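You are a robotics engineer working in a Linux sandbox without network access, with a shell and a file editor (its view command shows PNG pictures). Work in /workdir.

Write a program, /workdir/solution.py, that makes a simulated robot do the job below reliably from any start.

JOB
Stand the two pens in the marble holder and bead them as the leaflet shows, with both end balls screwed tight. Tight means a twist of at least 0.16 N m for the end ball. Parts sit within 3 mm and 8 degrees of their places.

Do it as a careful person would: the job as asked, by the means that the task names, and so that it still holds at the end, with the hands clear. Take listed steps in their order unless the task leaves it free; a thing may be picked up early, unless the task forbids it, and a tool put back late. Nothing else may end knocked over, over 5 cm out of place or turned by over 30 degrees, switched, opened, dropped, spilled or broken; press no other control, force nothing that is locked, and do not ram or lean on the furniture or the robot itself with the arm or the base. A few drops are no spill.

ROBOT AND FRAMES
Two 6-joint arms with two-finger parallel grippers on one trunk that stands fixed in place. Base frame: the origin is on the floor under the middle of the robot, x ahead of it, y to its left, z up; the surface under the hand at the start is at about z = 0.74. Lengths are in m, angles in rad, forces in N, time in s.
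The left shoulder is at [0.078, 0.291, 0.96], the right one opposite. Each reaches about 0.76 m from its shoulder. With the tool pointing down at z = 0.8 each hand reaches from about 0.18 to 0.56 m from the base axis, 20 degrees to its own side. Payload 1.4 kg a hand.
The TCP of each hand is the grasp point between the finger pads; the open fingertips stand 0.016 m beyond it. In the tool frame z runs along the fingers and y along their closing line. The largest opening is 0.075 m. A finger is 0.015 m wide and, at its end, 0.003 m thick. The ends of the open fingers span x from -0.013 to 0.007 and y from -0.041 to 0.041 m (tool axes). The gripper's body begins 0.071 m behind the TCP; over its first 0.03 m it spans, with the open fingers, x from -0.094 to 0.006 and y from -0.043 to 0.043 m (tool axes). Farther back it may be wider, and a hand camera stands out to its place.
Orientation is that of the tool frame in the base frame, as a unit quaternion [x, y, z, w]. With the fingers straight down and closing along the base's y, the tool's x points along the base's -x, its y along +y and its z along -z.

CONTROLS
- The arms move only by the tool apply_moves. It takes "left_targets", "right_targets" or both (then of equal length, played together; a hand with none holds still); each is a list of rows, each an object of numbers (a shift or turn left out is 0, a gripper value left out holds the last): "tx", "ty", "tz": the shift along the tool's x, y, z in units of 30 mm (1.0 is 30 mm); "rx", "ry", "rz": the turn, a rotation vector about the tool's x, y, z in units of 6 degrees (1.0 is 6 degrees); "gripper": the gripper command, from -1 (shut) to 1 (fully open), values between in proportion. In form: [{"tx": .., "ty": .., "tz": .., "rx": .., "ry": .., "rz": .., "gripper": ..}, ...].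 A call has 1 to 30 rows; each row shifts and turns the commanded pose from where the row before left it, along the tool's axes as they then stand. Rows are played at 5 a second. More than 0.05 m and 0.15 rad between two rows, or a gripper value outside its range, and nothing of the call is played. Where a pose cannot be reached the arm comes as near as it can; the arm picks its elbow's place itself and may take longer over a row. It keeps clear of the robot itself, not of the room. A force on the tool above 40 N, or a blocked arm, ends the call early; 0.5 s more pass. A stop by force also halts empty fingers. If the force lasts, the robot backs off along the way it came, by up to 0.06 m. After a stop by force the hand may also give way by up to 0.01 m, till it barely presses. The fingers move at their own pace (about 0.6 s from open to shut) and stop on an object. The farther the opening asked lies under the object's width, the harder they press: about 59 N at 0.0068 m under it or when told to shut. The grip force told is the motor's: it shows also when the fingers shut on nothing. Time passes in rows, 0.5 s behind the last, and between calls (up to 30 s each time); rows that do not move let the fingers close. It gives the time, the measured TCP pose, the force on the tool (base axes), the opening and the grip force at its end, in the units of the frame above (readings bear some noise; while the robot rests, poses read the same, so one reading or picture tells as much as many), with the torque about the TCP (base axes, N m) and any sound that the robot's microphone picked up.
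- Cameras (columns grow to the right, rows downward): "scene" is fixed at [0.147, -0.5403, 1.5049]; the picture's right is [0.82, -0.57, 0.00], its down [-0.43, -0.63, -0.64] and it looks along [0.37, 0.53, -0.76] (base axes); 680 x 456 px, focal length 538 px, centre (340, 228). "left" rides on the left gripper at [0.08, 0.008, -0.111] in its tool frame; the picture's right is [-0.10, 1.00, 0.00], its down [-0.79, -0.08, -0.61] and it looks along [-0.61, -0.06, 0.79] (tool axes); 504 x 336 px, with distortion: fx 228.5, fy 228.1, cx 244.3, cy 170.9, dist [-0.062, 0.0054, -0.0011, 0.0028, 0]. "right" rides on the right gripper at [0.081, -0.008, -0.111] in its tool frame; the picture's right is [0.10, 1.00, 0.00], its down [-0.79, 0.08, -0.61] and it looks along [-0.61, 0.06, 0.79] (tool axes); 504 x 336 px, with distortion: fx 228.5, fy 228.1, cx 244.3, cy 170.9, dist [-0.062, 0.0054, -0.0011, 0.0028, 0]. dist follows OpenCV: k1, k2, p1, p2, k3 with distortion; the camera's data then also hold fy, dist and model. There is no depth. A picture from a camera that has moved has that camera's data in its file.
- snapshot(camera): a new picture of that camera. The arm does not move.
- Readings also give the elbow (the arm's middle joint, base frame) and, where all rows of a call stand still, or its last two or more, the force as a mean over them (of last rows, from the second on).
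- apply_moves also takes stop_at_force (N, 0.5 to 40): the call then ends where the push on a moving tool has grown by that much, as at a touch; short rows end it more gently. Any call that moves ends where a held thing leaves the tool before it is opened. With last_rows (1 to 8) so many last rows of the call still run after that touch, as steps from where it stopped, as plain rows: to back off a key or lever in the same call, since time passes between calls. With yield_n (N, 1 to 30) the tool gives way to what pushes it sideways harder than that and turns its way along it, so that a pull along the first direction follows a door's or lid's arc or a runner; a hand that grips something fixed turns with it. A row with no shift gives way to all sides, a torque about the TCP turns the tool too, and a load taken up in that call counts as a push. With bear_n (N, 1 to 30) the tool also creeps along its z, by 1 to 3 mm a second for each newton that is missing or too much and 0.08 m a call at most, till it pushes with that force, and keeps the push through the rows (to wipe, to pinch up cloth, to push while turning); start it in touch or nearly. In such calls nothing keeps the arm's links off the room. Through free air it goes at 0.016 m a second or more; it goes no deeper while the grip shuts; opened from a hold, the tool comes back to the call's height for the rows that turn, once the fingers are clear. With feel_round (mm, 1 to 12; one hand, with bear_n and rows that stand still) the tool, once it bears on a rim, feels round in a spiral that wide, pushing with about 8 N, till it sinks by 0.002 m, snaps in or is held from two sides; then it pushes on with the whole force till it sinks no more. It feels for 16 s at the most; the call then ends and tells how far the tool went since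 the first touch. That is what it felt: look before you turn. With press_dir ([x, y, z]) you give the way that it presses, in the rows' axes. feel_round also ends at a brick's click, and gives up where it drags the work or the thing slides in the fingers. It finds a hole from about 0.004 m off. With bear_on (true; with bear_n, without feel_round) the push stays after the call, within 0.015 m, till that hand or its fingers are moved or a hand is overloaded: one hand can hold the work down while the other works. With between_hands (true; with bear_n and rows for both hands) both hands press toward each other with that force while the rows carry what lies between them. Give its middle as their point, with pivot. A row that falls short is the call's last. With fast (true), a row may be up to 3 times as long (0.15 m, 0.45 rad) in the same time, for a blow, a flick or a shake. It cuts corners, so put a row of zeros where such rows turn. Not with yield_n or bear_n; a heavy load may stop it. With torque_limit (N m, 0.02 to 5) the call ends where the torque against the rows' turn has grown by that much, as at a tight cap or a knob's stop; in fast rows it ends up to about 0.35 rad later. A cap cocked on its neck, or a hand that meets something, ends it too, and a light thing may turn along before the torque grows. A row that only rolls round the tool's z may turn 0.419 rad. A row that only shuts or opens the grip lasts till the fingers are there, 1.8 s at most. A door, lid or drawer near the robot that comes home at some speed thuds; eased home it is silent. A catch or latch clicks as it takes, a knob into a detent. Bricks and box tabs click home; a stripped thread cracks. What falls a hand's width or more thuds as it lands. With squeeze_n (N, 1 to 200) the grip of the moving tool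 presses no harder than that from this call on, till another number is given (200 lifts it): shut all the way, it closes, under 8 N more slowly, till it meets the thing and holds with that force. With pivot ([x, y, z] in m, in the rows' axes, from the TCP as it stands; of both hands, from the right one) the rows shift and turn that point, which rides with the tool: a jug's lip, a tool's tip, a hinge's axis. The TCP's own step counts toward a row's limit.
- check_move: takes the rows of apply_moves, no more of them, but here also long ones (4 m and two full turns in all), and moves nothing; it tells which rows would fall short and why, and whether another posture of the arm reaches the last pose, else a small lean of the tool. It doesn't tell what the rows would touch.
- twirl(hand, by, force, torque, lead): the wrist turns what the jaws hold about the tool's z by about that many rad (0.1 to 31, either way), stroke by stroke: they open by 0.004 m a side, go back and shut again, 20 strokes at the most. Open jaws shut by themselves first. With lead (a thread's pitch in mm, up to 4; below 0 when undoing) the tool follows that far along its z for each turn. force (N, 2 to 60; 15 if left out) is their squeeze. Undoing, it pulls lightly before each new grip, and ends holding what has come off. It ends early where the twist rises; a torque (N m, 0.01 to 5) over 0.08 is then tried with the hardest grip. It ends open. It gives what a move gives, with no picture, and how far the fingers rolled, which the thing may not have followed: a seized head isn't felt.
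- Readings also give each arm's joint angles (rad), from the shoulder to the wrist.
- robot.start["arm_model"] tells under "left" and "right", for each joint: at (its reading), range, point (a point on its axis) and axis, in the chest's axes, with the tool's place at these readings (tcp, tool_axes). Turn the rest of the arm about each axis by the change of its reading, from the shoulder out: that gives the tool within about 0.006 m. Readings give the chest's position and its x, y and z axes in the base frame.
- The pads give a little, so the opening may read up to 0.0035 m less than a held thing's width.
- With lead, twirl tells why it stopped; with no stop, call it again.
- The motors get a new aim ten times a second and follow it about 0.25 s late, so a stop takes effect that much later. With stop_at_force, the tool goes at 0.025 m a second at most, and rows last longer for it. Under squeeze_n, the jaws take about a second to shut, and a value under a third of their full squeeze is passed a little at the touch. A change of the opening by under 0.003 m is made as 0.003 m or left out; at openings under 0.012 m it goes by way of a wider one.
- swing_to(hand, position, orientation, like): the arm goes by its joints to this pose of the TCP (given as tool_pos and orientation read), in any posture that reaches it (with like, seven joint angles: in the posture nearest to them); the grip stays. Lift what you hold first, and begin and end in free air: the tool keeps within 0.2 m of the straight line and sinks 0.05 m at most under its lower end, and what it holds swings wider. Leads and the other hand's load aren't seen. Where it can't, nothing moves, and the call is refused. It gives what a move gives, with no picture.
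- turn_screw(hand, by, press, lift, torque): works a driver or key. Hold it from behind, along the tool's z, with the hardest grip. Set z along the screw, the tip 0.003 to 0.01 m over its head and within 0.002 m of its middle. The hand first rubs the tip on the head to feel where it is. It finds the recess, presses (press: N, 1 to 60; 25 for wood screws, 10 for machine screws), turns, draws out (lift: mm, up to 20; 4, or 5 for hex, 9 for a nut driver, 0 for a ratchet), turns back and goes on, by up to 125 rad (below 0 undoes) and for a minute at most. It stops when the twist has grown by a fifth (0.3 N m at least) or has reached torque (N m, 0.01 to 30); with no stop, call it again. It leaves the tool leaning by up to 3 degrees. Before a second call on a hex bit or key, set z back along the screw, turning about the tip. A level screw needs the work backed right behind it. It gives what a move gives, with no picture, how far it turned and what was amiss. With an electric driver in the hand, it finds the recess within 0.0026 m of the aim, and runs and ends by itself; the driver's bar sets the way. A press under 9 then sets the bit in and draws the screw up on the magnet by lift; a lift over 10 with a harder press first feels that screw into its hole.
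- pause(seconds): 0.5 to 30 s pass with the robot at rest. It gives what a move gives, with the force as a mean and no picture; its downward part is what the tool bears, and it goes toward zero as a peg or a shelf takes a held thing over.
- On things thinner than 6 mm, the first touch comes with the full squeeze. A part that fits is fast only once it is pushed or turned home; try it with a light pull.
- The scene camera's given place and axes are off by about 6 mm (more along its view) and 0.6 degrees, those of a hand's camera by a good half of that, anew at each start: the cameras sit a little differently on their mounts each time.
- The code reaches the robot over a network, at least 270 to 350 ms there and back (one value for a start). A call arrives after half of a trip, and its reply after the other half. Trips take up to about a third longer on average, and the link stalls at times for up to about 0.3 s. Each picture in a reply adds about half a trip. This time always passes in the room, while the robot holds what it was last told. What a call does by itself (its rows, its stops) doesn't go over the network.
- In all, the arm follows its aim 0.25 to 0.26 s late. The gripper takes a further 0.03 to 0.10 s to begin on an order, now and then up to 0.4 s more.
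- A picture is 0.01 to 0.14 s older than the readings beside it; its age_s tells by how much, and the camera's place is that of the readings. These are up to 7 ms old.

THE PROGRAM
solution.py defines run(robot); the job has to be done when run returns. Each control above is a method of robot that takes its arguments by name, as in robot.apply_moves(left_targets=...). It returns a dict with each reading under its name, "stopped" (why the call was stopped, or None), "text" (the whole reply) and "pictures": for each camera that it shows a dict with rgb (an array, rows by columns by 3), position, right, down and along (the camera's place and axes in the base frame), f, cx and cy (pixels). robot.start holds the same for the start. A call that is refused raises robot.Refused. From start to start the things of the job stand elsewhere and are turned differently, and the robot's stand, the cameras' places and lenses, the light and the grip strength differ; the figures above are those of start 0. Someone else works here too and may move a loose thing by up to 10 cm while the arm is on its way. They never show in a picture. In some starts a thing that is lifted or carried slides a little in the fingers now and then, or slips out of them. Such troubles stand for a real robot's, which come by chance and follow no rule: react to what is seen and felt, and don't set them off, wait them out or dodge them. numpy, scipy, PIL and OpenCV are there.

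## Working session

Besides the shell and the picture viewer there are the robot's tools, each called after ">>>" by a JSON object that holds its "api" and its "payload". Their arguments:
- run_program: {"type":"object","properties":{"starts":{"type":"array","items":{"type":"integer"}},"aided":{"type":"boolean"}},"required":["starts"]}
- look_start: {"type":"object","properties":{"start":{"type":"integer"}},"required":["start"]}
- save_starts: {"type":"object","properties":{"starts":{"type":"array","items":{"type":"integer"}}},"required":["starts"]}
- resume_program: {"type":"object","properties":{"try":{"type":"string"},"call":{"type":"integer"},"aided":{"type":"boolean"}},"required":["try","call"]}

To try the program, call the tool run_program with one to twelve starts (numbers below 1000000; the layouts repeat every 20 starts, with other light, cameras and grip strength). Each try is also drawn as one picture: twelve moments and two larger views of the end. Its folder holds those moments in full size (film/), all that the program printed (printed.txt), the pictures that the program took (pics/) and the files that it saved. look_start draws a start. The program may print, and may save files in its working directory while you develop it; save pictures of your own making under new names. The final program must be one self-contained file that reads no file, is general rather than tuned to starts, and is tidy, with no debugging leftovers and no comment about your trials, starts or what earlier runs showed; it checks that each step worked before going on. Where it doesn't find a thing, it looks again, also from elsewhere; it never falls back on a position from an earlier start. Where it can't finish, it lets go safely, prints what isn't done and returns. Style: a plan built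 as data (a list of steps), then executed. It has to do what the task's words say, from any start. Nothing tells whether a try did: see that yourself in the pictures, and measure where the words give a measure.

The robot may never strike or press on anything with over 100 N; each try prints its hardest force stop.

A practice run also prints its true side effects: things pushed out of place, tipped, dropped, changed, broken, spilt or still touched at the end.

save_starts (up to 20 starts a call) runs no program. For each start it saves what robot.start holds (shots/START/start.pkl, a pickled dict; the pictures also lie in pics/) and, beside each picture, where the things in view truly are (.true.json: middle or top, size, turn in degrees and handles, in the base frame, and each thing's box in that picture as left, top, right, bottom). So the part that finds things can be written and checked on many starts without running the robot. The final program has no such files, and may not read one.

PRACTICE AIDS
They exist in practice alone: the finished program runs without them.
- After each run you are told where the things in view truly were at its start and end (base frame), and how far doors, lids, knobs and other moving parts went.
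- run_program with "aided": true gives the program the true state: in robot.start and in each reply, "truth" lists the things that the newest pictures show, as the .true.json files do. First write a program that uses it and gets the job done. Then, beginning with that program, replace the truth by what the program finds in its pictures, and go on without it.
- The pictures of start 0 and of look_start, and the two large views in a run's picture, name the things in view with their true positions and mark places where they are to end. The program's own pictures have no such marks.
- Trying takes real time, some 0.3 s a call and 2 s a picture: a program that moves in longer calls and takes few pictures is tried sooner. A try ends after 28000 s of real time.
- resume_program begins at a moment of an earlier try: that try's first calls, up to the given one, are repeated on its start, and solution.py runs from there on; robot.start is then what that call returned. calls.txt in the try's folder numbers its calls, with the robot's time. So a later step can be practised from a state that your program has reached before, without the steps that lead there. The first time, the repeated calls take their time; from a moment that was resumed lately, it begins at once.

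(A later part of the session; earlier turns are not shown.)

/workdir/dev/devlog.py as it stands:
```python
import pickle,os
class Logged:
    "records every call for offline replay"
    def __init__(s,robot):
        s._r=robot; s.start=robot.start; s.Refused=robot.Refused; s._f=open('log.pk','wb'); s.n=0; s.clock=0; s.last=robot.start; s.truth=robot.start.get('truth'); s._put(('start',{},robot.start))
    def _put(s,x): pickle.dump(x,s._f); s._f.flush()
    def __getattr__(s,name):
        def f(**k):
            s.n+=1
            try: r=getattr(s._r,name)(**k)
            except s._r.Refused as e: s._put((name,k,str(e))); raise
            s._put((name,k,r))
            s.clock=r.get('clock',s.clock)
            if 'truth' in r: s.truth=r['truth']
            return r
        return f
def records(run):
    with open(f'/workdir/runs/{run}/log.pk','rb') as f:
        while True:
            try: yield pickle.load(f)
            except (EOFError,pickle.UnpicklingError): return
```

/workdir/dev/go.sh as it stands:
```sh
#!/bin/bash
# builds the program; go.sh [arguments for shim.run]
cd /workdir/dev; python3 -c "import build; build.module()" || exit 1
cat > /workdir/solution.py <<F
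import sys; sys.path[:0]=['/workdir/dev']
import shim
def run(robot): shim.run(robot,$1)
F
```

>>> {"api": "run_program", "payload": {"starts": [261,282,304,325,347,369,390,413,436,458,466,479]}}

```text
start 261: the program ran to its end; ended at 2184 s after 1129 calls; force stops 0; side effects: none; picture: runs/059_start261/film.png
truly, at the start (base frame, m): marble pen holder middle [0.445, 0.016, 0.768], turned 82.0 degrees; beadable pen middle [0.277, 0.068, 0.758], turned 179.0 degrees; round bead middle [0.521, 0.038, 0.748], turned -33.0 degrees; disc bead middle [0.346, 0.259, 0.759], turned -92.0 degrees; melon bead middle [0.229, -0.011, 0.748], turned -112.0 degrees; disc bead middle [0.315, -0.092, 0.759], turned -90.0 degrees; round bead middle [0.233, 0.23, 0.748], turned 178.0 degrees; beadable pen middle [0.331, 0.066, 0.758], turned -1.0 degrees; round bead middle [0.4, 0.167, 0.748], turned 136.0 degrees; hexagon bead middle [0.275, -0.05, 0.748], turned 103.0 degrees; barrel bead middle [0.389, 0.261, 0.758], turned 26.0 degrees; hexagon bead middle [0.497, -0.192, 0.748], turned -109.0 degrees; end ball middle [0.265, 0.329, 0.749], turned 145.0 degrees; end ball middle [0.379, -0.059, 0.747], turned 176.0 degrees; letter tile middle [0.328, -0.44, 0.769], turned -90.0 degrees; letter tile middle [0.282, -0.44, 0.769], turned -90.0 degrees
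truly, at the end (base frame, m): marble pen holder middle [0.445, 0.016, 0.768], turned 81.0 degrees; beadable pen middle [0.451, 0.051, 0.827], turned -73.0 degrees; round bead middle [0.45, 0.05, 0.844], turned 34.0 degrees; disc bead middle [0.451, 0.05, 0.88], turned -77.0 degrees; melon bead middle [0.451, 0.05, 0.868], turned -89.0 degrees; disc bead middle [0.451, 0.05, 0.856], turned -38.0 degrees; round bead middle [0.451, 0.05, 0.892], turned 132.0 degrees; beadable pen middle [0.44, -0.02, 0.827], turned -43.0 degrees; round bead middle [0.44, -0.02, 0.844], turned 151.0 degrees; hexagon bead middle [0.44, -0.02, 0.86], turned 97.0 degrees; barrel bead middle [0.44, -0.021, 0.876], turned -55.0 degrees; hexagon bead middle [0.44, -0.021, 0.892], turned -67.0 degrees; end ball middle [0.441, -0.021, 0.909], turned 34.0 degrees; end ball middle [0.451, 0.05, 0.909], turned -126.0 degrees; letter tile middle [0.282, -0.44, 0.769], turned -90.0 degrees; letter tile middle [0.328, -0.44, 0.769], turned -90.0 degrees
Both pens stand beaded in the holder, with their end balls tight.

start 282: the program ran to its end; ended at 2181 s after 1133 calls; force stops 0; side effects: none; picture: runs/059_start282/film.png
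truly, at the start (base frame, m): marble pen holder middle [0.446, -0.008, 0.768], turned -56.0 degrees; beadable pen middle [0.213, 0.014, 0.758], turned 173.0 degrees; round bead middle [0.395, -0.191, 0.758], turned 79.0 degrees; disc bead middle [0.299, 0.244, 0.759], turned -89.0 degrees; melon bead middle [0.328, -0.277, 0.748], turned 38.0 degrees; disc bead middle [0.198, -0.154, 0.759], turned -87.0 degrees; round bead middle [0.481, 0.111, 0.748], turned 39.0 degrees; beadable pen middle [0.267, 0.007, 0.758], turned -6.0 degrees; round bead middle [0.203, 0.238, 0.748], turned -104.0 degrees; hexagon bead middle [0.419, -0.273, 0.748], turned 58.0 degrees; barrel bead middle [0.336, 0.119, 0.748], turned -174.0 degrees; hexagon bead middle [0.257, -0.173, 0.758], turned -90.0 degrees; end ball middle [0.416, 0.181, 0.759], turned 121.0 degrees; end ball middle [0.332, -0.084, 0.749], turned 70.0 degrees; spare bead middle [0.378, -0.144, 0.763], turned -87.0 degrees; spare bead middle [0.24, 0.187, 0.763], turned -89.0 degrees
truly, at the end (base frame, m): marble pen holder middle [0.446, -0.007, 0.768], turned -55.0 degrees; beadable pen middle [0.426, 0.022, 0.827], turned 5.0 degrees; beadable pen middle [0.467, -0.038, 0.827], turned -3.0 degrees; round bead middle [0.467, -0.038, 0.844], turned 158.0 degrees; hexagon bead middle [0.467, -0.039, 0.86], turned 89.0 degrees; barrel bead middle [0.467, -0.04, 0.876], turned 157.0 degrees; hexagon bead middle [0.467, -0.04, 0.892], turned 83.0 degrees; end ball middle [0.467, -0.04, 0.909], turned 71.0 degrees; letter tile middle [0.324, -0.49, 0.769], turned -90.0 degrees; letter tile middle [0.37, -0.49, 0.769], turned -90.0 degrees; tile holder middle [0.325, -0.49, 0.751], turned -90.0 degrees; letter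 tile middle [0.416, -0.49, 0.769], turned -90.0 degrees; spare bead middle [0.24, 0.187, 0.763], turned -89.0 degrees; bead board middle [0.33, 0.217, 0.751], turned -89.0 degrees; spare bead middle [0.419, 0.246, 0.759], turned -89.0 degrees; bead board middle [0.289, -0.177, 0.751], turned -87.0 degrees
Trouble: the teal round is out of reach.
Both pens stand beaded in the holder, with their end balls tight.

start 304: the program ran to its end; ended at 2085 s after 1080 calls; force stops 0; side effects: none; picture: runs/059_start304/film.png
truly, at the start (base frame, m): marble pen holder middle [0.512, -0.012, 0.768], turned 0.0 degrees; beadable pen middle [0.293, 0.068, 0.758], turned 177.0 degrees; round bead middle [0.353, -0.198, 0.748], turned -20.0 degrees; disc bead middle [0.432, 0.288, 0.759], turned -102.0 degrees; melon bead middle [0.379, -0.05, 0.748], turned 95.0 degrees; disc bead middle [0.315, -0.092, 0.759], turned -90.0 degrees; round bead middle [0.519, 0.131, 0.748], turned -138.0 degrees; beadable pen middle [0.346, 0.064, 0.758], turned -3.0 degrees; round bead middle [0.428, 0.091, 0.748], turned 48.0 degrees; hexagon bead middle [0.416, -0.239, 0.748], turned -102.0 degrees; barrel bead middle [0.235, 0.304, 0.748], turned 162.0 degrees; hexagon bead middle [0.539, 0.07, 0.748], turned 65.0 degrees; end ball middle [0.383, 0.275, 0.759], turned 157.0 degrees; end ball middle [0.533, -0.132, 0.749], turned -117.0 degrees; spare bead middle [0.362, 0.246, 0.763], turned -102.0 degrees; pen rest middle [0.321, 0.095, 0.747], turned -94.0 degrees
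truly, at the end (base frame, m): marble pen holder middle [0.511, -0.012, 0.768], turned 0.0 degrees; beadable pen middle [0.546, -0.013, 0.827], turned -71.0 degrees; round bead middle [0.545, -0.012, 0.892], turned 46.0 degrees; disc bead middle [0.545, -0.012, 0.88], turned -64.0 degrees; melon bead middle [0.546, -0.012, 0.868], turned 147.0 degrees; disc bead middle [0.546, -0.012, 0.856], turned -10.0 degrees; round bead middle [0.546, -0.013, 0.844], turned -91.0 degrees; beadable pen middle [0.476, -0.013, 0.827], turned -63.0 degrees; round bead middle [0.476, -0.013, 0.844], turned 126.0 degrees; hexagon bead middle [0.476, -0.013, 0.86], turned 0.0 degrees; barrel bead middle [0.476, -0.013, 0.876], turned -157.0 degrees; hexagon bead middle [0.476, -0.013, 0.892], turned 113.0 degrees; end ball middle [0.476, -0.013, 0.909], turned 74.0 degrees; end ball middle [0.545, -0.013, 0.909], turned -177.0 degrees; letter tile middle [0.328, -0.44, 0.769], turned -90.0 degrees; letter tile middle [0.374, -0.44, 0.769], turned -90.0 degrees
Both pens stand beaded in the holder, with their end balls tight.

start 325: the program ran to its end; ended at 2337 s after 1223 calls; force stops 0; side effects: none; picture: runs/059_start325/film.png
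truly, at the start (base frame, m): marble pen holder middle [0.501, -0.267, 0.768], turned -37.0 degrees; beadable pen middle [0.375, 0.088, 0.758], turned 180.0 degrees; round bead middle [0.616, -0.143, 0.748], turned 125.0 degrees; disc bead middle [0.51, 0.271, 0.759], turned -85.0 degrees; melon bead middle [0.284, -0.12, 0.748], turned 59.0 degrees; disc bead middle [0.367, -0.092, 0.759], turned -91.0 degrees; round bead middle [0.47, 0.251, 0.758], turned 41.0 degrees; beadable pen middle [0.429, 0.088, 0.758], turned 0.0 degrees; round bead middle [0.596, 0.155, 0.748], turned 102.0 degrees; hexagon bead middle [0.444, -0.038, 0.748], turned -112.0 degrees; barrel bead middle [0.564, 0.298, 0.758], turned -65.0 degrees; hexagon bead middle [0.272, -0.137, 0.749], turned 69.0 degrees; end ball middle [0.669, 0.263, 0.749], turned -33.0 degrees; end ball middle [0.298, -0.077, 0.749], turned 105.0 degrees; bead board middle [0.457, -0.121, 0.751], turned -91.0 degrees; spare bead middle [0.547, -0.094, 0.763], turned -91.0 degrees
truly, at the end (base frame, m): marble pen holder middle [0.471, -0.267, 0.768], turned -25.0 degrees; beadable pen middle [0.439, -0.252, 0.827], turned -14.0 degrees; round bead middle [0.439, -0.252, 0.844], turned -93.0 degrees; disc bead middle [0.439, -0.252, 0.88], turned -42.0 degrees; melon bead middle [0.439, -0.253, 0.868], turned 44.0 degrees; disc bead middle [0.439, -0.252, 0.856], turned 5.0 degrees; round bead middle [0.439, -0.252, 0.892], turned 62.0 degrees; beadable pen middle [0.503, -0.282, 0.827], turned -72.0 degrees; round bead middle [0.503, -0.282, 0.844], turned 120.0 degrees; hexagon bead middle [0.502, -0.282, 0.86], turned -9.0 degrees; barrel bead middle [0.502, -0.282, 0.876], turned -43.0 degrees; hexagon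 bead middle [0.502, -0.282, 0.892], turned -171.0 degrees; end ball middle [0.503, -0.282, 0.909], turned -87.0 degrees; end ball middle [0.439, -0.252, 0.909], turned 138.0 degrees; letter tile middle [0.332, -0.44, 0.769], turned -90.0 degrees; letter tile middle [0.378, -0.44, 0.769], turned -90.0 degrees
Both pens stand beaded in the holder, with their end balls tight.

start 347: the program ran to its end; ended at 2184 s after 1162 calls; force stops 0; side effects: none; picture: runs/059_start347/film.png
truly, at the start (base frame, m): marble pen holder middle [0.54, -0.057, 0.768], turned 178.0 degrees; beadable pen middle [0.343, 0.009, 0.758], turned -179.0 degrees; round bead middle [0.438, -0.238, 0.748], turned 175.0 degrees; disc bead middle [0.425, 0.219, 0.759], turned -87.0 degrees; melon bead middle [0.443, -0.014, 0.748], turned 42.0 degrees; disc bead middle [0.375, -0.131, 0.759], turned -93.0 degrees; round bead middle [0.512, 0.277, 0.748], turned 91.0 degrees; beadable pen middle [0.397, 0.009, 0.758], turned 1.0 degrees; round bead middle [0.412, 0.278, 0.748], turned 172.0 degrees; hexagon bead middle [0.306, -0.035, 0.748], turned 136.0 degrees; barrel bead middle [0.559, 0.064, 0.748], turned -127.0 degrees; hexagon bead middle [0.399, -0.284, 0.748], turned 70.0 degrees; end ball middle [0.556, 0.107, 0.749], turned -130.0 degrees; end ball middle [0.565, 0.006, 0.749], turned -115.0 degrees; spare bead middle [0.368, 0.159, 0.763], turned -87.0 degrees; bead board middle [0.456, 0.192, 0.751], turned -87.0 degrees
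truly, at the end (base frame, m): marble pen holder middle [0.54, -0.057, 0.768], turned 178.0 degrees; beadable pen middle [0.504, -0.056, 0.827], turned -82.0 degrees; round bead middle [0.504, -0.056, 0.844], turned -177.0 degrees; disc bead middle [0.504, -0.057, 0.88], turned -101.0 degrees; melon bead middle [0.504, -0.056, 0.868], turned 140.0 degrees; disc bead middle [0.504, -0.056, 0.856], turned -25.0 degrees; round bead middle [0.504, -0.056, 0.892], turned 87.0 degrees; beadable pen middle [0.576, -0.058, 0.827], turned -62.0 degrees; round bead middle [0.575, -0.058, 0.844], turned 147.0 degrees; hexagon bead middle [0.576, -0.057, 0.86], turned 85.0 degrees; barrel bead middle [0.575, -0.057, 0.876], turned -163.0 degrees; hexagon bead middle [0.575, -0.057, 0.892], turned 96.0 degrees; end ball middle [0.575, -0.057, 0.909], turned -36.0 degrees; end ball middle [0.504, -0.056, 0.909], turned -76.0 degrees; letter tile middle [0.332, -0.49, 0.769], turned -90.0 degrees; letter tile middle [0.378, -0.49, 0.769], turned -90.0 degrees
Trouble: the pink round is no longer where it was.
Both pens stand beaded in the holder, with their end balls tight.

start 369: the program ran to its end; ended at 1829 s after 983 calls; force stops 0; side effects: none; picture: runs/059_start369/film.png
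truly, at the start (base frame, m): marble pen holder middle [0.381, 0.04, 0.768], turned -77.0 degrees; beadable pen middle [0.238, -0.005, 0.758], turned -175.0 degrees; round bead middle [0.331, -0.297, 0.748], turned -131.0 degrees; disc bead middle [0.325, 0.218, 0.759], turned -90.0 degrees; melon bead middle [0.194, -0.133, 0.748], turned -151.0 degrees; disc bead middle [0.264, -0.163, 0.759], turned -90.0 degrees; round bead middle [0.36, 0.27, 0.748], turned -108.0 degrees; beadable pen middle [0.291, -0.001, 0.758], turned 5.0 degrees; round bead middle [0.438, 0.184, 0.758], turned -54.0 degrees; hexagon bead middle [0.195, -0.047, 0.748], turned -151.0 degrees; barrel bead middle [0.221, 0.138, 0.748], turned -94.0 degrees; hexagon bead middle [0.402, -0.096, 0.748], turned 161.0 degrees; end ball middle [0.424, 0.259, 0.749], turned -52.0 degrees; end ball middle [0.462, 0.058, 0.749], turned 151.0 degrees; letter tile middle [0.324, -0.49, 0.769], turned -90.0 degrees; letter tile middle [0.278, -0.49, 0.769], turned -90.0 degrees
truly, at the end (base frame, m): marble pen holder middle [0.382, 0.04, 0.768], turned -78.0 degrees; beadable pen middle [0.374, 0.075, 0.827], turned -76.0 degrees; round bead middle [0.374, 0.074, 0.892], turned -32.0 degrees; disc bead middle [0.374, 0.074, 0.856], turned -88.0 degrees; melon bead middle [0.374, 0.074, 0.868], turned -103.0 degrees; disc bead middle [0.374, 0.074, 0.88], turned -51.0 degrees; round bead middle [0.374, 0.075, 0.844], turned -110.0 degrees; beadable pen middle [0.389, 0.004, 0.827], turned -37.0 degrees; round bead middle [0.389, 0.004, 0.844], turned -51.0 degrees; hexagon bead middle [0.389, 0.004, 0.86], turned -65.0 degrees; barrel bead middle [0.389, 0.004, 0.876], turned -75.0 degrees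; hexagon bead middle [0.389, 0.003, 0.892], turned -72.0 degrees; end ball middle [0.389, 0.003, 0.909], turned -84.0 degrees; end ball middle [0.374, 0.074, 0.909], turned 124.0 degrees; letter tile middle [0.278, -0.49, 0.769], turned -90.0 degrees; letter tile middle [0.232, -0.49, 0.769], turned -90.0 degrees
Both pens stand beaded in the holder, with their end balls tight.

start 390: the program ran to its end; ended at 2142 s after 1071 calls; force stops 0; side effects: none; picture: runs/059_start390/film.png
truly, at the start (base frame, m): marble pen holder middle [0.432, -0.02, 0.768], turned 4.0 degrees; beadable pen middle [0.204, -0.029, 0.758], turned 178.0 degrees; round bead middle [0.422, -0.303, 0.748], turned 30.0 degrees; disc bead middle [0.325, 0.168, 0.759], turned -90.0 degrees; melon bead middle [0.226, -0.216, 0.748], turned -161.0 degrees; disc bead middle [0.265, -0.192, 0.759], turned -90.0 degrees; round bead middle [0.176, 0.082, 0.748], turned -117.0 degrees; beadable pen middle [0.258, -0.032, 0.758], turned -2.0 degrees; round bead middle [0.433, 0.235, 0.748], turned 136.0 degrees; hexagon bead middle [0.214, -0.153, 0.748], turned -88.0 degrees; barrel bead middle [0.463, 0.071, 0.748], turned -39.0 degrees; hexagon bead middle [0.406, -0.255, 0.758], turned 53.0 degrees; end ball middle [0.306, 0.201, 0.749], turned 134.0 degrees; end ball middle [0.389, -0.145, 0.749], turned -56.0 degrees; spare bead middle [0.265, 0.112, 0.763], turned -90.0 degrees; bead board middle [0.355, 0.14, 0.751], turned -90.0 degrees
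truly, at the end (base frame, m): marble pen holder middle [0.433, -0.02, 0.768], turned 4.0 degrees; beadable pen middle [0.47, -0.017, 0.827], turned 23.0 degrees; round bead middle [0.472, -0.016, 0.892], turned 138.0 degrees; disc bead middle [0.471, -0.017, 0.856], turned -37.0 degrees; melon bead middle [0.471, -0.016, 0.868], turned -151.0 degrees; disc bead middle [0.471, -0.016, 0.88], turned 15.0 degrees; round bead middle [0.47, -0.016, 0.844], turned -15.0 degrees; end ball middle [0.472, -0.016, 0.909], turned -53.0 degrees; letter tile middle [0.324, -0.54, 0.769], turned -90.0 degrees; letter tile middle [0.37, -0.54, 0.769], turned -90.0 degrees; tile holder middle [0.325, -0.54, 0.751], turned -90.0 degrees; letter tile middle [0.416, -0.54, 0.769], turned -90.0 degrees; bead board middle [0.356, -0.221, 0.751], turned -90.0 degrees; spare bead middle [0.445, -0.192, 0.763], turned -90.0 degrees; bead board middle [0.355, 0.14, 0.751], turned -90.0 degrees; spare bead middle [0.445, 0.168, 0.759], turned -90.0 degrees
Both pens stand beaded in the holder, with their end balls tight.

start 413: the program ran to its end; ended at 1853 s after 957 calls; force stops 0; side effects: none; picture: runs/059_start413/film.png
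truly, at the start (base frame, m): marble pen holder middle [0.452, 0.067, 0.768], turned 178.0 degrees; beadable pen middle [0.293, 0.059, 0.758], turned -179.0 degrees; round bead middle [0.232, 0.106, 0.748], turned -140.0 degrees; disc bead middle [0.383, 0.243, 0.759], turned -86.0 degrees; melon bead middle [0.427, -0.222, 0.748], turned -156.0 degrees; disc bead middle [0.305, -0.103, 0.759], turned -91.0 degrees; round bead middle [0.539, 0.241, 0.748], turned 119.0 degrees; beadable pen middle [0.347, 0.059, 0.758], turned 1.0 degrees; round bead middle [0.511, 0.158, 0.748], turned -41.0 degrees; hexagon bead middle [0.501, -0.177, 0.758], turned 87.0 degrees; barrel bead middle [0.227, 0.269, 0.748], turned -106.0 degrees; hexagon bead middle [0.259, -0.052, 0.748], turned -8.0 degrees; end ball middle [0.405, 0.307, 0.749], turned -155.0 degrees; end ball middle [0.397, -0.006, 0.749], turned 166.0 degrees; spare bead middle [0.327, 0.183, 0.763], turned -86.0 degrees; bead board middle [0.415, 0.217, 0.751], turned -86.0 degrees
truly, at the end (base frame, m): marble pen holder middle [0.452, 0.068, 0.768], turned 178.0 degrees; beadable pen middle [0.417, 0.069, 0.827], turned 5.0 degrees; round bead middle [0.418, 0.069, 0.892], turned -121.0 degrees; disc bead middle [0.418, 0.069, 0.856], turned -80.0 degrees; melon bead middle [0.418, 0.069, 0.868], turned -4.0 degrees; disc bead middle [0.418, 0.069, 0.88], turned -13.0 degrees; round bead middle [0.418, 0.069, 0.844], turned 23.0 degrees; beadable pen middle [0.488, 0.065, 0.827], turned -49.0 degrees; round bead middle [0.488, 0.065, 0.844], turned -20.0 degrees; hexagon bead middle [0.488, 0.065, 0.86], turned 173.0 degrees; barrel bead middle [0.488, 0.064, 0.876], turned 169.0 degrees; hexagon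 bead middle [0.488, 0.064, 0.892], turned 76.0 degrees; end ball middle [0.488, 0.063, 0.909], turned 112.0 degrees; end ball middle [0.418, 0.069, 0.909], turned 23.0 degrees; letter tile middle [0.282, -0.44, 0.769], turned -90.0 degrees; letter tile middle [0.328, -0.44, 0.769], turned -90.0 degrees
Both pens stand beaded in the holder, with their end balls tight.

start 436: the program ran to its end; ended at 2023 s after 1013 calls; force stops 0; side effects: none; picture: runs/059_start436/film.png
truly, at the start (base frame, m): marble pen holder middle [0.572, 0.026, 0.768], turned -92.0 degrees; beadable pen middle [0.393, 0.059, 0.758], turned -179.0 degrees; round bead middle [0.346, -0.01, 0.748], turned -81.0 degrees; disc bead middle [0.489, 0.273, 0.759], turned -91.0 degrees; melon bead middle [0.624, 0.127, 0.748], turned -147.0 degrees; disc bead middle [0.445, -0.091, 0.759], turned -94.0 degrees; round bead middle [0.527, 0.282, 0.758], turned 160.0 degrees; beadable pen middle [0.447, 0.059, 0.758], turned 1.0 degrees; round bead middle [0.332, 0.18, 0.748], turned -27.0 degrees; hexagon bead middle [0.378, -0.052, 0.748], turned -80.0 degrees; barrel bead middle [0.478, 0.159, 0.748], turned 45.0 degrees; hexagon bead middle [0.445, -0.233, 0.748], turned -169.0 degrees; end ball middle [0.436, 0.329, 0.749], turned 74.0 degrees; end ball middle [0.636, 0.032, 0.749], turned -165.0 degrees; letter tile middle [0.382, -0.44, 0.769], turned -90.0 degrees; letter tile middle [0.428, -0.44, 0.769], turned -90.0 degrees
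truly, at the end (base frame, m): marble pen holder middle [0.551, 0.01, 0.768], turned -96.0 degrees; beadable pen middle [0.554, 0.045, 0.827], turned -67.0 degrees; round bead middle [0.554, 0.045, 0.844], turned -17.0 degrees; disc bead middle [0.554, 0.045, 0.88], turned -64.0 degrees; melon bead middle [0.554, 0.045, 0.868], turned 130.0 degrees; disc bead middle [0.555, 0.045, 0.856], turned -58.0 degrees; round bead middle [0.554, 0.045, 0.892], turned 174.0 degrees; beadable pen middle [0.549, -0.026, 0.827], turned -61.0 degrees; round bead middle [0.55, -0.025, 0.844], turned -1.0 degrees; hexagon bead middle [0.551, -0.025, 0.86], turned 13.0 degrees; barrel bead middle [0.551, -0.025, 0.876], turned 90.0 degrees; hexagon bead middle [0.552, -0.025, 0.892], turned -38.0 degrees; end ball middle [0.555, 0.045, 0.909], turned 46.0 degrees; end ball middle [0.636, 0.032, 0.749], turned -165.0 degrees; letter tile middle [0.382, -0.44, 0.769], turned -90.0 degrees; letter tile middle [0.428, -0.44, 0.769], turned -90.0 degrees
Trouble: the green melon is no longer where it was.
Trouble: the end ball is out of reach.
Trouble: the end ball is out of reach.
Trouble: the end ball is out of reach.
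Trouble: the end ball is out of reach.
Trouble: the fingers met something on the way down.
Trouble: the end ball is out of reach.
Trouble: the end ball is out of reach.
Trouble: the fingers met something on the way down.
Not done: set an end ball on the purple pen; screw the purple pen's end ball tight; see that both pens look as in the leaflet.

start 458: the program ran to its end; ended at 2292 s after 1247 calls; force stops 0; side effects: none; picture: runs/059_start458/film.png
truly, at the start (base frame, m): marble pen holder middle [0.509, -0.056, 0.768], turned -80.0 degrees; beadable pen middle [0.329, -0.032, 0.758], turned 167.0 degrees; round bead middle [0.434, -0.022, 0.748], turned -16.0 degrees; disc bead middle [0.425, 0.168, 0.759], turned -90.0 degrees; melon bead middle [0.399, -0.293, 0.748], turned 117.0 degrees; disc bead middle [0.327, -0.173, 0.759], turned -88.0 degrees; round bead middle [0.5, 0.056, 0.748], turned 28.0 degrees; beadable pen middle [0.381, -0.045, 0.758], turned -13.0 degrees; round bead middle [0.486, 0.228, 0.748], turned -40.0 degrees; hexagon bead middle [0.465, -0.313, 0.748], turned 48.0 degrees; barrel bead middle [0.519, 0.107, 0.758], turned -102.0 degrees; hexagon bead middle [0.436, -0.196, 0.758], turned -9.0 degrees; end ball middle [0.471, 0.201, 0.747], turned -1.0 degrees; end ball middle [0.582, -0.076, 0.749], turned 76.0 degrees; spare bead middle [0.365, 0.112, 0.763], turned -90.0 degrees; pen rest middle [0.362, -0.011, 0.747], turned -104.0 degrees
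truly, at the end (base frame, m): marble pen holder middle [0.509, -0.056, 0.768], turned -80.0 degrees; beadable pen middle [0.502, -0.02, 0.827], turned -83.0 degrees; round bead middle [0.502, -0.02, 0.844], turned 107.0 degrees; disc bead middle [0.502, -0.02, 0.88], turned -42.0 degrees; melon bead middle [0.502, -0.02, 0.868], turned -90.0 degrees; disc bead middle [0.502, -0.02, 0.856], turned 47.0 degrees; round bead middle [0.502, -0.02, 0.892], turned 92.0 degrees; beadable pen middle [0.514, -0.091, 0.827], turned -36.0 degrees; round bead middle [0.514, -0.091, 0.844], turned 11.0 degrees; hexagon bead middle [0.513, -0.091, 0.86], turned 177.0 degrees; barrel bead middle [0.513, -0.091, 0.876], turned -118.0 degrees; hexagon bead middle [0.513, -0.091, 0.892], turned 92.0 degrees; end ball middle [0.513, -0.091, 0.909], turned -119.0 degrees; end ball middle [0.502, -0.02, 0.909], turned 105.0 degrees; letter tile middle [0.332, -0.54, 0.769], turned -90.0 degrees; letter tile middle [0.378, -0.54, 0.769], turned -90.0 degrees
Both pens stand beaded in the holder, with their end balls tight.

start 466: the program ran to its end; ended at 2438 s after 1289 calls; force stops 0; side effects: none; picture: runs/059_start466/film.png
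truly, at the start (base frame, m): marble pen holder middle [0.576, -0.003, 0.768], turned -84.0 degrees; beadable pen middle [0.37, 0.016, 0.758], turned -170.0 degrees; round bead middle [0.483, 0.054, 0.748], turned 75.0 degrees; disc bead middle [0.555, 0.242, 0.759], turned -98.0 degrees; melon bead middle [0.496, -0.006, 0.748], turned 43.0 degrees; disc bead middle [0.361, -0.146, 0.759], turned -80.0 degrees; round bead middle [0.59, 0.273, 0.748], turned -161.0 degrees; beadable pen middle [0.423, 0.025, 0.758], turned 10.0 degrees; round bead middle [0.578, 0.189, 0.758], turned -24.0 degrees; hexagon bead middle [0.376, -0.286, 0.748], turned 65.0 degrees; barrel bead middle [0.412, 0.296, 0.748], turned -167.0 degrees; hexagon bead middle [0.509, -0.084, 0.748], turned -18.0 degrees; end ball middle [0.347, 0.249, 0.749], turned 57.0 degrees; end ball middle [0.439, -0.139, 0.759], turned -160.0 degrees; letter tile middle [0.382, -0.49, 0.769], turned -90.0 degrees; letter tile middle [0.428, -0.49, 0.769], turned -90.0 degrees
truly, at the end (base frame, m): marble pen holder middle [0.575, -0.002, 0.768], turned -84.0 degrees; beadable pen middle [0.572, 0.034, 0.827], turned -85.0 degrees; round bead middle [0.572, 0.034, 0.844], turned 141.0 degrees; disc bead middle [0.572, 0.034, 0.856], turned -66.0 degrees; melon bead middle [0.572, 0.034, 0.868], turned 76.0 degrees; disc bead middle [0.572, 0.034, 0.88], turned -2.0 degrees; round bead middle [0.572, 0.034, 0.892], turned 75.0 degrees; beadable pen middle [0.579, -0.038, 0.827], turned 35.0 degrees; round bead middle [0.579, -0.039, 0.844], turned 2.0 degrees; hexagon bead middle [0.58, -0.039, 0.86], turned -175.0 degrees; barrel bead middle [0.579, -0.039, 0.876], turned -155.0 degrees; hexagon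 bead middle [0.58, -0.039, 0.892], turned -67.0 degrees; end ball middle [0.58, -0.038, 0.909], turned 61.0 degrees; end ball middle [0.573, 0.033, 0.909], turned 168.0 degrees; letter tile middle [0.382, -0.49, 0.769], turned -90.0 degrees; letter tile middle [0.428, -0.49, 0.769], turned -90.0 degrees
Both pens stand beaded in the holder, with their end balls tight.

start 479: the program ran to its end; ended at 2298 s after 1238 calls; force stops 0; side effects: none; picture: runs/059_start479/film.png
truly, at the start (base frame, m): marble pen holder middle [0.609, -0.064, 0.768], turned -137.0 degrees; beadable pen middle [0.393, -0.091, 0.758], turned -179.0 degrees; round bead middle [0.37, -0.372, 0.748], turned 59.0 degrees; disc bead middle [0.446, 0.135, 0.759], turned -84.0 degrees; melon bead middle [0.637, -0.304, 0.758], turned 91.0 degrees; disc bead middle [0.454, -0.254, 0.759], turned -92.0 degrees; round bead middle [0.328, 0.117, 0.748], turned -6.0 degrees; beadable pen middle [0.447, -0.091, 0.758], turned 1.0 degrees; round bead middle [0.686, 0.125, 0.749], turned -81.0 degrees; hexagon bead middle [0.413, -0.294, 0.748], turned 116.0 degrees; barrel bead middle [0.493, -0.027, 0.748], turned -139.0 degrees; hexagon bead middle [0.588, -0.162, 0.748], turned 72.0 degrees; end ball middle [0.353, -0.055, 0.749], turned -78.0 degrees; end ball middle [0.574, -0.282, 0.759], turned -115.0 degrees; spare bead middle [0.393, 0.073, 0.763], turned -84.0 degrees; letter tile middle [0.382, -0.59, 0.769], turned -90.0 degrees
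truly, at the end (base frame, m): marble pen holder middle [0.61, -0.065, 0.768], turned -137.0 degrees; beadable pen middle [0.636, -0.039, 0.827], turned 18.0 degrees; round bead middle [0.635, -0.037, 0.892], turned 178.0 degrees; disc bead middle [0.635, -0.037, 0.88], turned -42.0 degrees; melon bead middle [0.635, -0.038, 0.868], turned 123.0 degrees; disc bead middle [0.635, -0.038, 0.856], turned 33.0 degrees; round bead middle [0.635, -0.039, 0.844], turned 19.0 degrees; beadable pen middle [0.583, -0.09, 0.827], turned 69.0 degrees; round bead middle [0.584, -0.09, 0.844], turned -55.0 degrees; hexagon bead middle [0.584, -0.091, 0.86], turned -151.0 degrees; barrel bead middle [0.584, -0.091, 0.876], turned -45.0 degrees; hexagon bead middle [0.584, -0.092, 0.892], turned 116.0 degrees; end ball middle [0.584, -0.092, 0.909], turned -36.0 degrees; end ball middle [0.635, -0.036, 0.909], turned -78.0 degrees; letter tile middle [0.382, -0.59, 0.769], turned -90.0 degrees; letter tile middle [0.428, -0.59, 0.769], turned -90.0 degrees
Both pens stand beaded in the holder, with their end balls tight.
```

```bash
cd /workdir/dev; cp -r ../src ../tmp/src_059 2>/dev/null; cmp ../solution.py ../tmp/solution_059.py && echo same; cat shots.py; python3 shots.py 059_start282 2 1 -2 0; cp ../tmp/a.png ../tmp/b.png; python3 shots.py 059_start390 2 1 -2 0; python3 - <<'E'
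import cv2,numpy as np
a,b=cv2.imread('/workdir/tmp/b.png'),cv2.imread('/workdir/tmp/a.png'); cv2.imwrite('/workdir/tmp/c.png',np.vstack([a,b]))
E
```

```text
same
"shots.py run cols scale first last: montage of a try's saved pictures by their index in the folder's order"
import sys,cv2,glob,os; from mont import mont; import numpy as np
run=glob.glob('/workdir/runs/'+sys.argv[1]+'*')[0]
fs=sorted(glob.glob(run+'/pics/*.png'),key=lambda f:int(os.path.basename(f).split('_')[0]))
print(len(fs))
if ',' in sys.argv[4]: want=[int(x) for x in sys.argv[4].split(',') if x]; fs=[f for f in fs if int(os.path.basename(f).split('_')[0]) in want]
else: fs=fs[int(sys.argv[4]):int(sys.argv[5]) or None]
mont([np.ascontiguousarray(cv2.imread(f)[::-1,::-1]) for f in fs],int(sys.argv[2]),'/workdir/tmp/a.png',float(sys.argv[3]),[os.path.basename(f) for f in fs])
231
240
```

View /workdir/tmp/c.png

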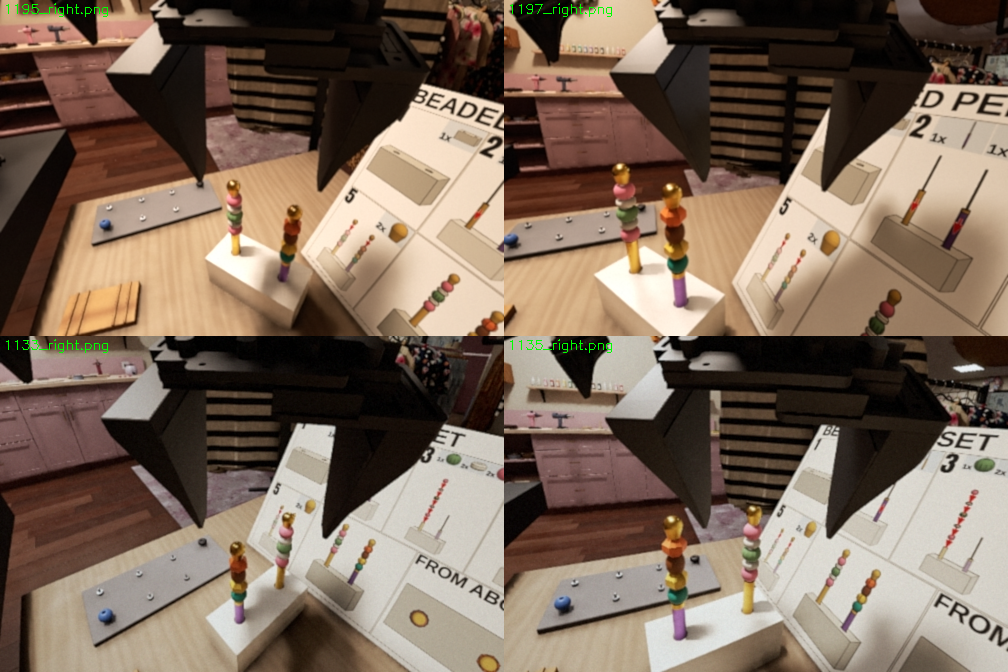

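View /workdir/runs/059_start436/film.png

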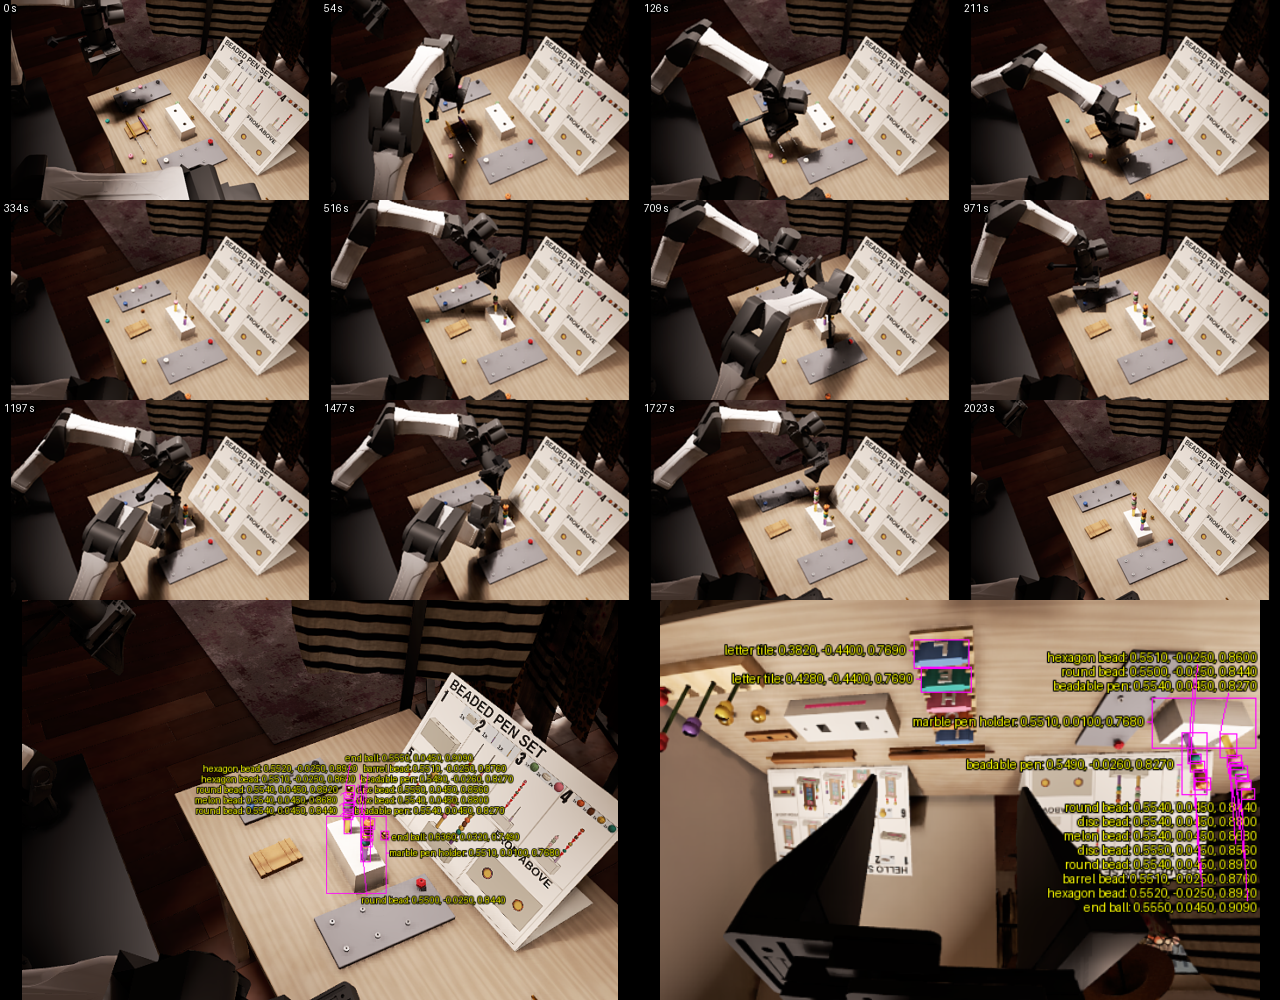

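```bash
cd /workdir/dev; cat shim.py; ./go.sh "last=4"; cat ../solution.py
```

```text
"runs the built program with a log of all calls, its notes saved, and a checkpoint before each step"
import sys; sys.path[:0]=['/workdir/dev']
import numpy as np, time, traceback, pickle, glob
import prog
from devlog import Logged
def fmt(w):
    if isinstance(w,(float,np.floating)): return '%.3g'%w
    if isinstance(w,np.ndarray): return '['+' '.join('%.4g'%round(float(x),3 if np.abs(w).max()<1.01 else 1) for x in w.ravel())+']'
    return str(w)
def run(robot,resume=None,last=99,hook=None,cases=True,fresh=None):
    if fresh:
        from devlog import records
        robot.start.update(arm_model=next(records(fresh))[2]['arm_model'],pictures={c:robot.snapshot(camera=c)['pictures'][c] for c in('left','right')})
    r=Logged(robot); f=open('notes.txt','w'); t0=time.process_time()
    def note(*w): w[0] is None or f.write('%d %.0f '%(r.n,r.clock)+' '.join(map(fmt,w))+'\n'); f.flush()
    prog.note=note
    prog.print=lambda *a:(print(*[str(x)[:90] for x in a]),note('PRINT',*[str(x)[:110] for x in a]))
    attempt=prog.Job.attempt; plan=list(prog.PLAN); first=0
    if resume:
        first=resume[1]; job,r.n=pickle.load(open('/workdir/runs/%s/step%02d.pk'%resume,'rb')); job.motion.robot=r
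        prog.Job.__new__=lambda cls,*a:job
        prog.Job.__init__=lambda *a:None
    prog.PLAN[:]=plan[first:last+1]; count=[first]
    def wrapped(s,step):
        s.tidy_up(); s.motion.robot=None; pickle.dump((s,r.n),open('step%02d.pk'%count[0],'wb')); s.motion.robot=r
        note('CHECKPOINT',count[0],'cpu %.0f'%(time.process_time()-t0)); count[0]+=1
        if hook: hook(s,count[0]-1)
        return attempt(s,step)
    prog.Job.attempt=wrapped
    snap=prog.Job.snap
    def snapped(s,arm):
        v=snap(s,arm); who=sys._getframe(1)
        while who.f_code.co_name.startswith('<'): who=who.f_back
        if cases and who.f_code.co_name not in('survey','look'):
            class P(pickle.Pickler):
                def persistent_id(p,o): return 0 if (isinstance(o,prog.View) and o is not v) or o is r else None
            P(open('case%04d.pk'%r.n,'wb')).dump(dict(job=s,view=v,who=who.f_code.co_name,step=plan[count[0]-1].arguments,truth=r.truth))
        return v
    prog.Job.snap=snapped
    try: prog.run(r)
    except Exception: open('error.txt','w').write(traceback.format_exc()); print(traceback.format_exc()[-250:])
    note('END cpu %.0f'%(time.process_time()-t0))
import sys; sys.path[:0]=['/workdir/dev']
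import shim
def run(robot): shim.run(robot,last=4)
```

>>> {"api": "run_program", "payload": {"starts": [436,496,516,536], "aided": true}}

```text
start 436: the program ran to its end; ended at 261 s after 96 calls; force stops 0; side effects: none; picture: runs/060_start436/film.png
truly, at the start (base frame, m): marble pen holder middle [0.572, 0.026, 0.768], turned -92.0 degrees; beadable pen middle [0.393, 0.059, 0.758], turned -179.0 degrees; round bead middle [0.346, -0.01, 0.748], turned -81.0 degrees; disc bead middle [0.489, 0.273, 0.759], turned -91.0 degrees; melon bead middle [0.624, 0.127, 0.748], turned -147.0 degrees; disc bead middle [0.445, -0.091, 0.759], turned -94.0 degrees; round bead middle [0.527, 0.282, 0.758], turned 160.0 degrees; beadable pen middle [0.447, 0.059, 0.758], turned 1.0 degrees; round bead middle [0.332, 0.18, 0.748], turned -27.0 degrees; hexagon bead middle [0.378, -0.052, 0.748], turned -80.0 degrees; barrel bead middle [0.478, 0.159, 0.748], turned 45.0 degrees; hexagon bead middle [0.445, -0.233, 0.748], turned -169.0 degrees; end ball middle [0.436, 0.329, 0.749], turned 74.0 degrees; end ball middle [0.636, 0.032, 0.749], turned -165.0 degrees; letter tile middle [0.382, -0.44, 0.769], turned -90.0 degrees; letter tile middle [0.428, -0.44, 0.769], turned -90.0 degrees
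truly, at the end (base frame, m): marble pen holder middle [0.546, 0.025, 0.768], turned -78.0 degrees; beadable pen middle [0.393, 0.059, 0.758], turned 180.0 degrees; round bead middle [0.346, -0.01, 0.748], turned -81.0 degrees; disc bead middle [0.489, 0.273, 0.759], turned -91.0 degrees; melon bead middle [0.624, 0.127, 0.748], turned -147.0 degrees; disc bead middle [0.445, -0.091, 0.759], turned -94.0 degrees; round bead middle [0.527, 0.282, 0.758], turned 160.0 degrees; beadable pen middle [0.447, 0.059, 0.758], turned 0.0 degrees; round bead middle [0.332, 0.18, 0.748], turned -27.0 degrees; hexagon bead middle [0.378, -0.052, 0.748], turned -80.0 degrees; barrel bead middle [0.478, 0.159, 0.748], turned 45.0 degrees; hexagon bead middle [0.445, -0.233, 0.748], turned -169.0 degrees; end ball middle [0.436, 0.329, 0.749], turned 74.0 degrees; end ball middle [0.636, 0.032, 0.749], turned -165.0 degrees; letter tile middle [0.382, -0.44, 0.769], turned -90.0 degrees; letter tile middle [0.428, -0.44, 0.769], turned -90.0 degrees
Both pens stand beaded in the holder, with their end balls tight.

start 496: the program ran to its end; ended at 229 s after 86 calls; force stops 0; side effects: none; picture: runs/060_start496/film.png
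truly, at the start (base frame, m): marble pen holder middle [0.572, 0.026, 0.768], turned -92.0 degrees; beadable pen middle [0.393, 0.059, 0.758], turned -179.0 degrees; round bead middle [0.346, -0.01, 0.748], turned -81.0 degrees; disc bead middle [0.489, 0.273, 0.759], turned -91.0 degrees; melon bead middle [0.624, 0.127, 0.748], turned -147.0 degrees; disc bead middle [0.445, -0.091, 0.759], turned -94.0 degrees; round bead middle [0.527, 0.282, 0.758], turned 160.0 degrees; beadable pen middle [0.447, 0.059, 0.758], turned 1.0 degrees; round bead middle [0.332, 0.18, 0.748], turned -27.0 degrees; hexagon bead middle [0.378, -0.052, 0.748], turned -80.0 degrees; barrel bead middle [0.478, 0.159, 0.748], turned 45.0 degrees; hexagon bead middle [0.445, -0.233, 0.748], turned -169.0 degrees; end ball middle [0.436, 0.329, 0.749], turned 74.0 degrees; end ball middle [0.636, 0.032, 0.749], turned -165.0 degrees; letter tile middle [0.382, -0.44, 0.769], turned -90.0 degrees; letter tile middle [0.428, -0.44, 0.769], turned -90.0 degrees
truly, at the end (base frame, m): marble pen holder middle [0.55, 0.025, 0.768], turned -78.0 degrees; beadable pen middle [0.393, 0.059, 0.758], turned 180.0 degrees; round bead middle [0.346, -0.01, 0.748], turned -81.0 degrees; disc bead middle [0.489, 0.273, 0.759], turned -91.0 degrees; melon bead middle [0.624, 0.127, 0.748], turned -147.0 degrees; disc bead middle [0.445, -0.091, 0.759], turned -94.0 degrees; round bead middle [0.527, 0.282, 0.758], turned 160.0 degrees; beadable pen middle [0.447, 0.059, 0.758], turned 0.0 degrees; round bead middle [0.332, 0.18, 0.748], turned -27.0 degrees; hexagon bead middle [0.378, -0.052, 0.748], turned -80.0 degrees; barrel bead middle [0.478, 0.159, 0.748], turned 45.0 degrees; hexagon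 bead middle [0.445, -0.233, 0.748], turned -169.0 degrees; end ball middle [0.436, 0.329, 0.749], turned 74.0 degrees; end ball middle [0.636, 0.032, 0.749], turned -165.0 degrees; letter tile middle [0.382, -0.44, 0.769], turned -90.0 degrees; letter tile middle [0.428, -0.44, 0.769], turned -90.0 degrees
Both pens stand beaded in the holder, with their end balls tight.

start 516: the program ran to its end; ended at 242 s after 93 calls; force stops 0; side effects: none; picture: runs/060_start516/film.png
truly, at the start (base frame, m): marble pen holder middle [0.572, 0.026, 0.768], turned -92.0 degrees; beadable pen middle [0.393, 0.059, 0.758], turned -179.0 degrees; round bead middle [0.346, -0.01, 0.748], turned -81.0 degrees; disc bead middle [0.489, 0.273, 0.759], turned -91.0 degrees; melon bead middle [0.624, 0.127, 0.748], turned -147.0 degrees; disc bead middle [0.445, -0.091, 0.759], turned -94.0 degrees; round bead middle [0.527, 0.282, 0.758], turned 160.0 degrees; beadable pen middle [0.447, 0.059, 0.758], turned 1.0 degrees; round bead middle [0.332, 0.18, 0.748], turned -27.0 degrees; hexagon bead middle [0.378, -0.052, 0.748], turned -80.0 degrees; barrel bead middle [0.478, 0.159, 0.748], turned 45.0 degrees; hexagon bead middle [0.445, -0.233, 0.748], turned -169.0 degrees; end ball middle [0.436, 0.329, 0.749], turned 74.0 degrees; end ball middle [0.636, 0.032, 0.749], turned -165.0 degrees; letter tile middle [0.382, -0.44, 0.769], turned -90.0 degrees; letter tile middle [0.428, -0.44, 0.769], turned -90.0 degrees
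truly, at the end (base frame, m): marble pen holder middle [0.545, 0.027, 0.768], turned -78.0 degrees; beadable pen middle [0.393, 0.059, 0.758], turned 180.0 degrees; round bead middle [0.346, -0.01, 0.748], turned -81.0 degrees; disc bead middle [0.489, 0.273, 0.759], turned -91.0 degrees; melon bead middle [0.624, 0.127, 0.748], turned -147.0 degrees; disc bead middle [0.445, -0.091, 0.759], turned -94.0 degrees; round bead middle [0.527, 0.282, 0.758], turned 160.0 degrees; beadable pen middle [0.447, 0.059, 0.758], turned 0.0 degrees; round bead middle [0.332, 0.18, 0.748], turned -27.0 degrees; hexagon bead middle [0.378, -0.052, 0.748], turned -80.0 degrees; barrel bead middle [0.478, 0.159, 0.748], turned 45.0 degrees; hexagon bead middle [0.445, -0.233, 0.748], turned -169.0 degrees; end ball middle [0.436, 0.329, 0.749], turned 74.0 degrees; end ball middle [0.636, 0.032, 0.749], turned -165.0 degrees; letter tile middle [0.382, -0.44, 0.769], turned -90.0 degrees; letter tile middle [0.428, -0.44, 0.769], turned -90.0 degrees
Both pens stand beaded in the holder, with their end balls tight.

start 536: the program ran to its end; ended at 257 s after 95 calls; force stops 0; side effects: none; picture: runs/060_start536/film.png
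truly, at the start (base frame, m): marble pen holder middle [0.572, 0.026, 0.768], turned -92.0 degrees; beadable pen middle [0.393, 0.059, 0.758], turned -179.0 degrees; round bead middle [0.346, -0.01, 0.748], turned -81.0 degrees; disc bead middle [0.489, 0.273, 0.759], turned -91.0 degrees; melon bead middle [0.624, 0.127, 0.748], turned -147.0 degrees; disc bead middle [0.445, -0.091, 0.759], turned -94.0 degrees; round bead middle [0.527, 0.282, 0.758], turned 160.0 degrees; beadable pen middle [0.447, 0.059, 0.758], turned 1.0 degrees; round bead middle [0.332, 0.18, 0.748], turned -27.0 degrees; hexagon bead middle [0.378, -0.052, 0.748], turned -80.0 degrees; barrel bead middle [0.478, 0.159, 0.748], turned 45.0 degrees; hexagon bead middle [0.445, -0.233, 0.748], turned -169.0 degrees; end ball middle [0.436, 0.329, 0.749], turned 74.0 degrees; end ball middle [0.636, 0.032, 0.749], turned -165.0 degrees; letter tile middle [0.382, -0.44, 0.769], turned -90.0 degrees; letter tile middle [0.428, -0.44, 0.769], turned -90.0 degrees
truly, at the end (base frame, m): marble pen holder middle [0.55, 0.023, 0.768], turned -78.0 degrees; beadable pen middle [0.393, 0.059, 0.758], turned 180.0 degrees; round bead middle [0.346, -0.01, 0.748], turned -81.0 degrees; disc bead middle [0.489, 0.273, 0.759], turned -91.0 degrees; melon bead middle [0.624, 0.127, 0.748], turned -147.0 degrees; disc bead middle [0.445, -0.091, 0.759], turned -94.0 degrees; round bead middle [0.527, 0.282, 0.758], turned 160.0 degrees; beadable pen middle [0.447, 0.059, 0.758], turned 0.0 degrees; round bead middle [0.332, 0.18, 0.748], turned -27.0 degrees; hexagon bead middle [0.378, -0.052, 0.748], turned -80.0 degrees; barrel bead middle [0.478, 0.159, 0.748], turned 45.0 degrees; hexagon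 bead middle [0.445, -0.233, 0.748], turned -169.0 degrees; end ball middle [0.436, 0.329, 0.749], turned 74.0 degrees; end ball middle [0.636, 0.032, 0.749], turned -165.0 degrees; letter tile middle [0.382, -0.44, 0.769], turned -90.0 degrees; letter tile middle [0.428, -0.44, 0.769], turned -90.0 degrees
Both pens stand beaded in the holder, with their end balls tight.
```

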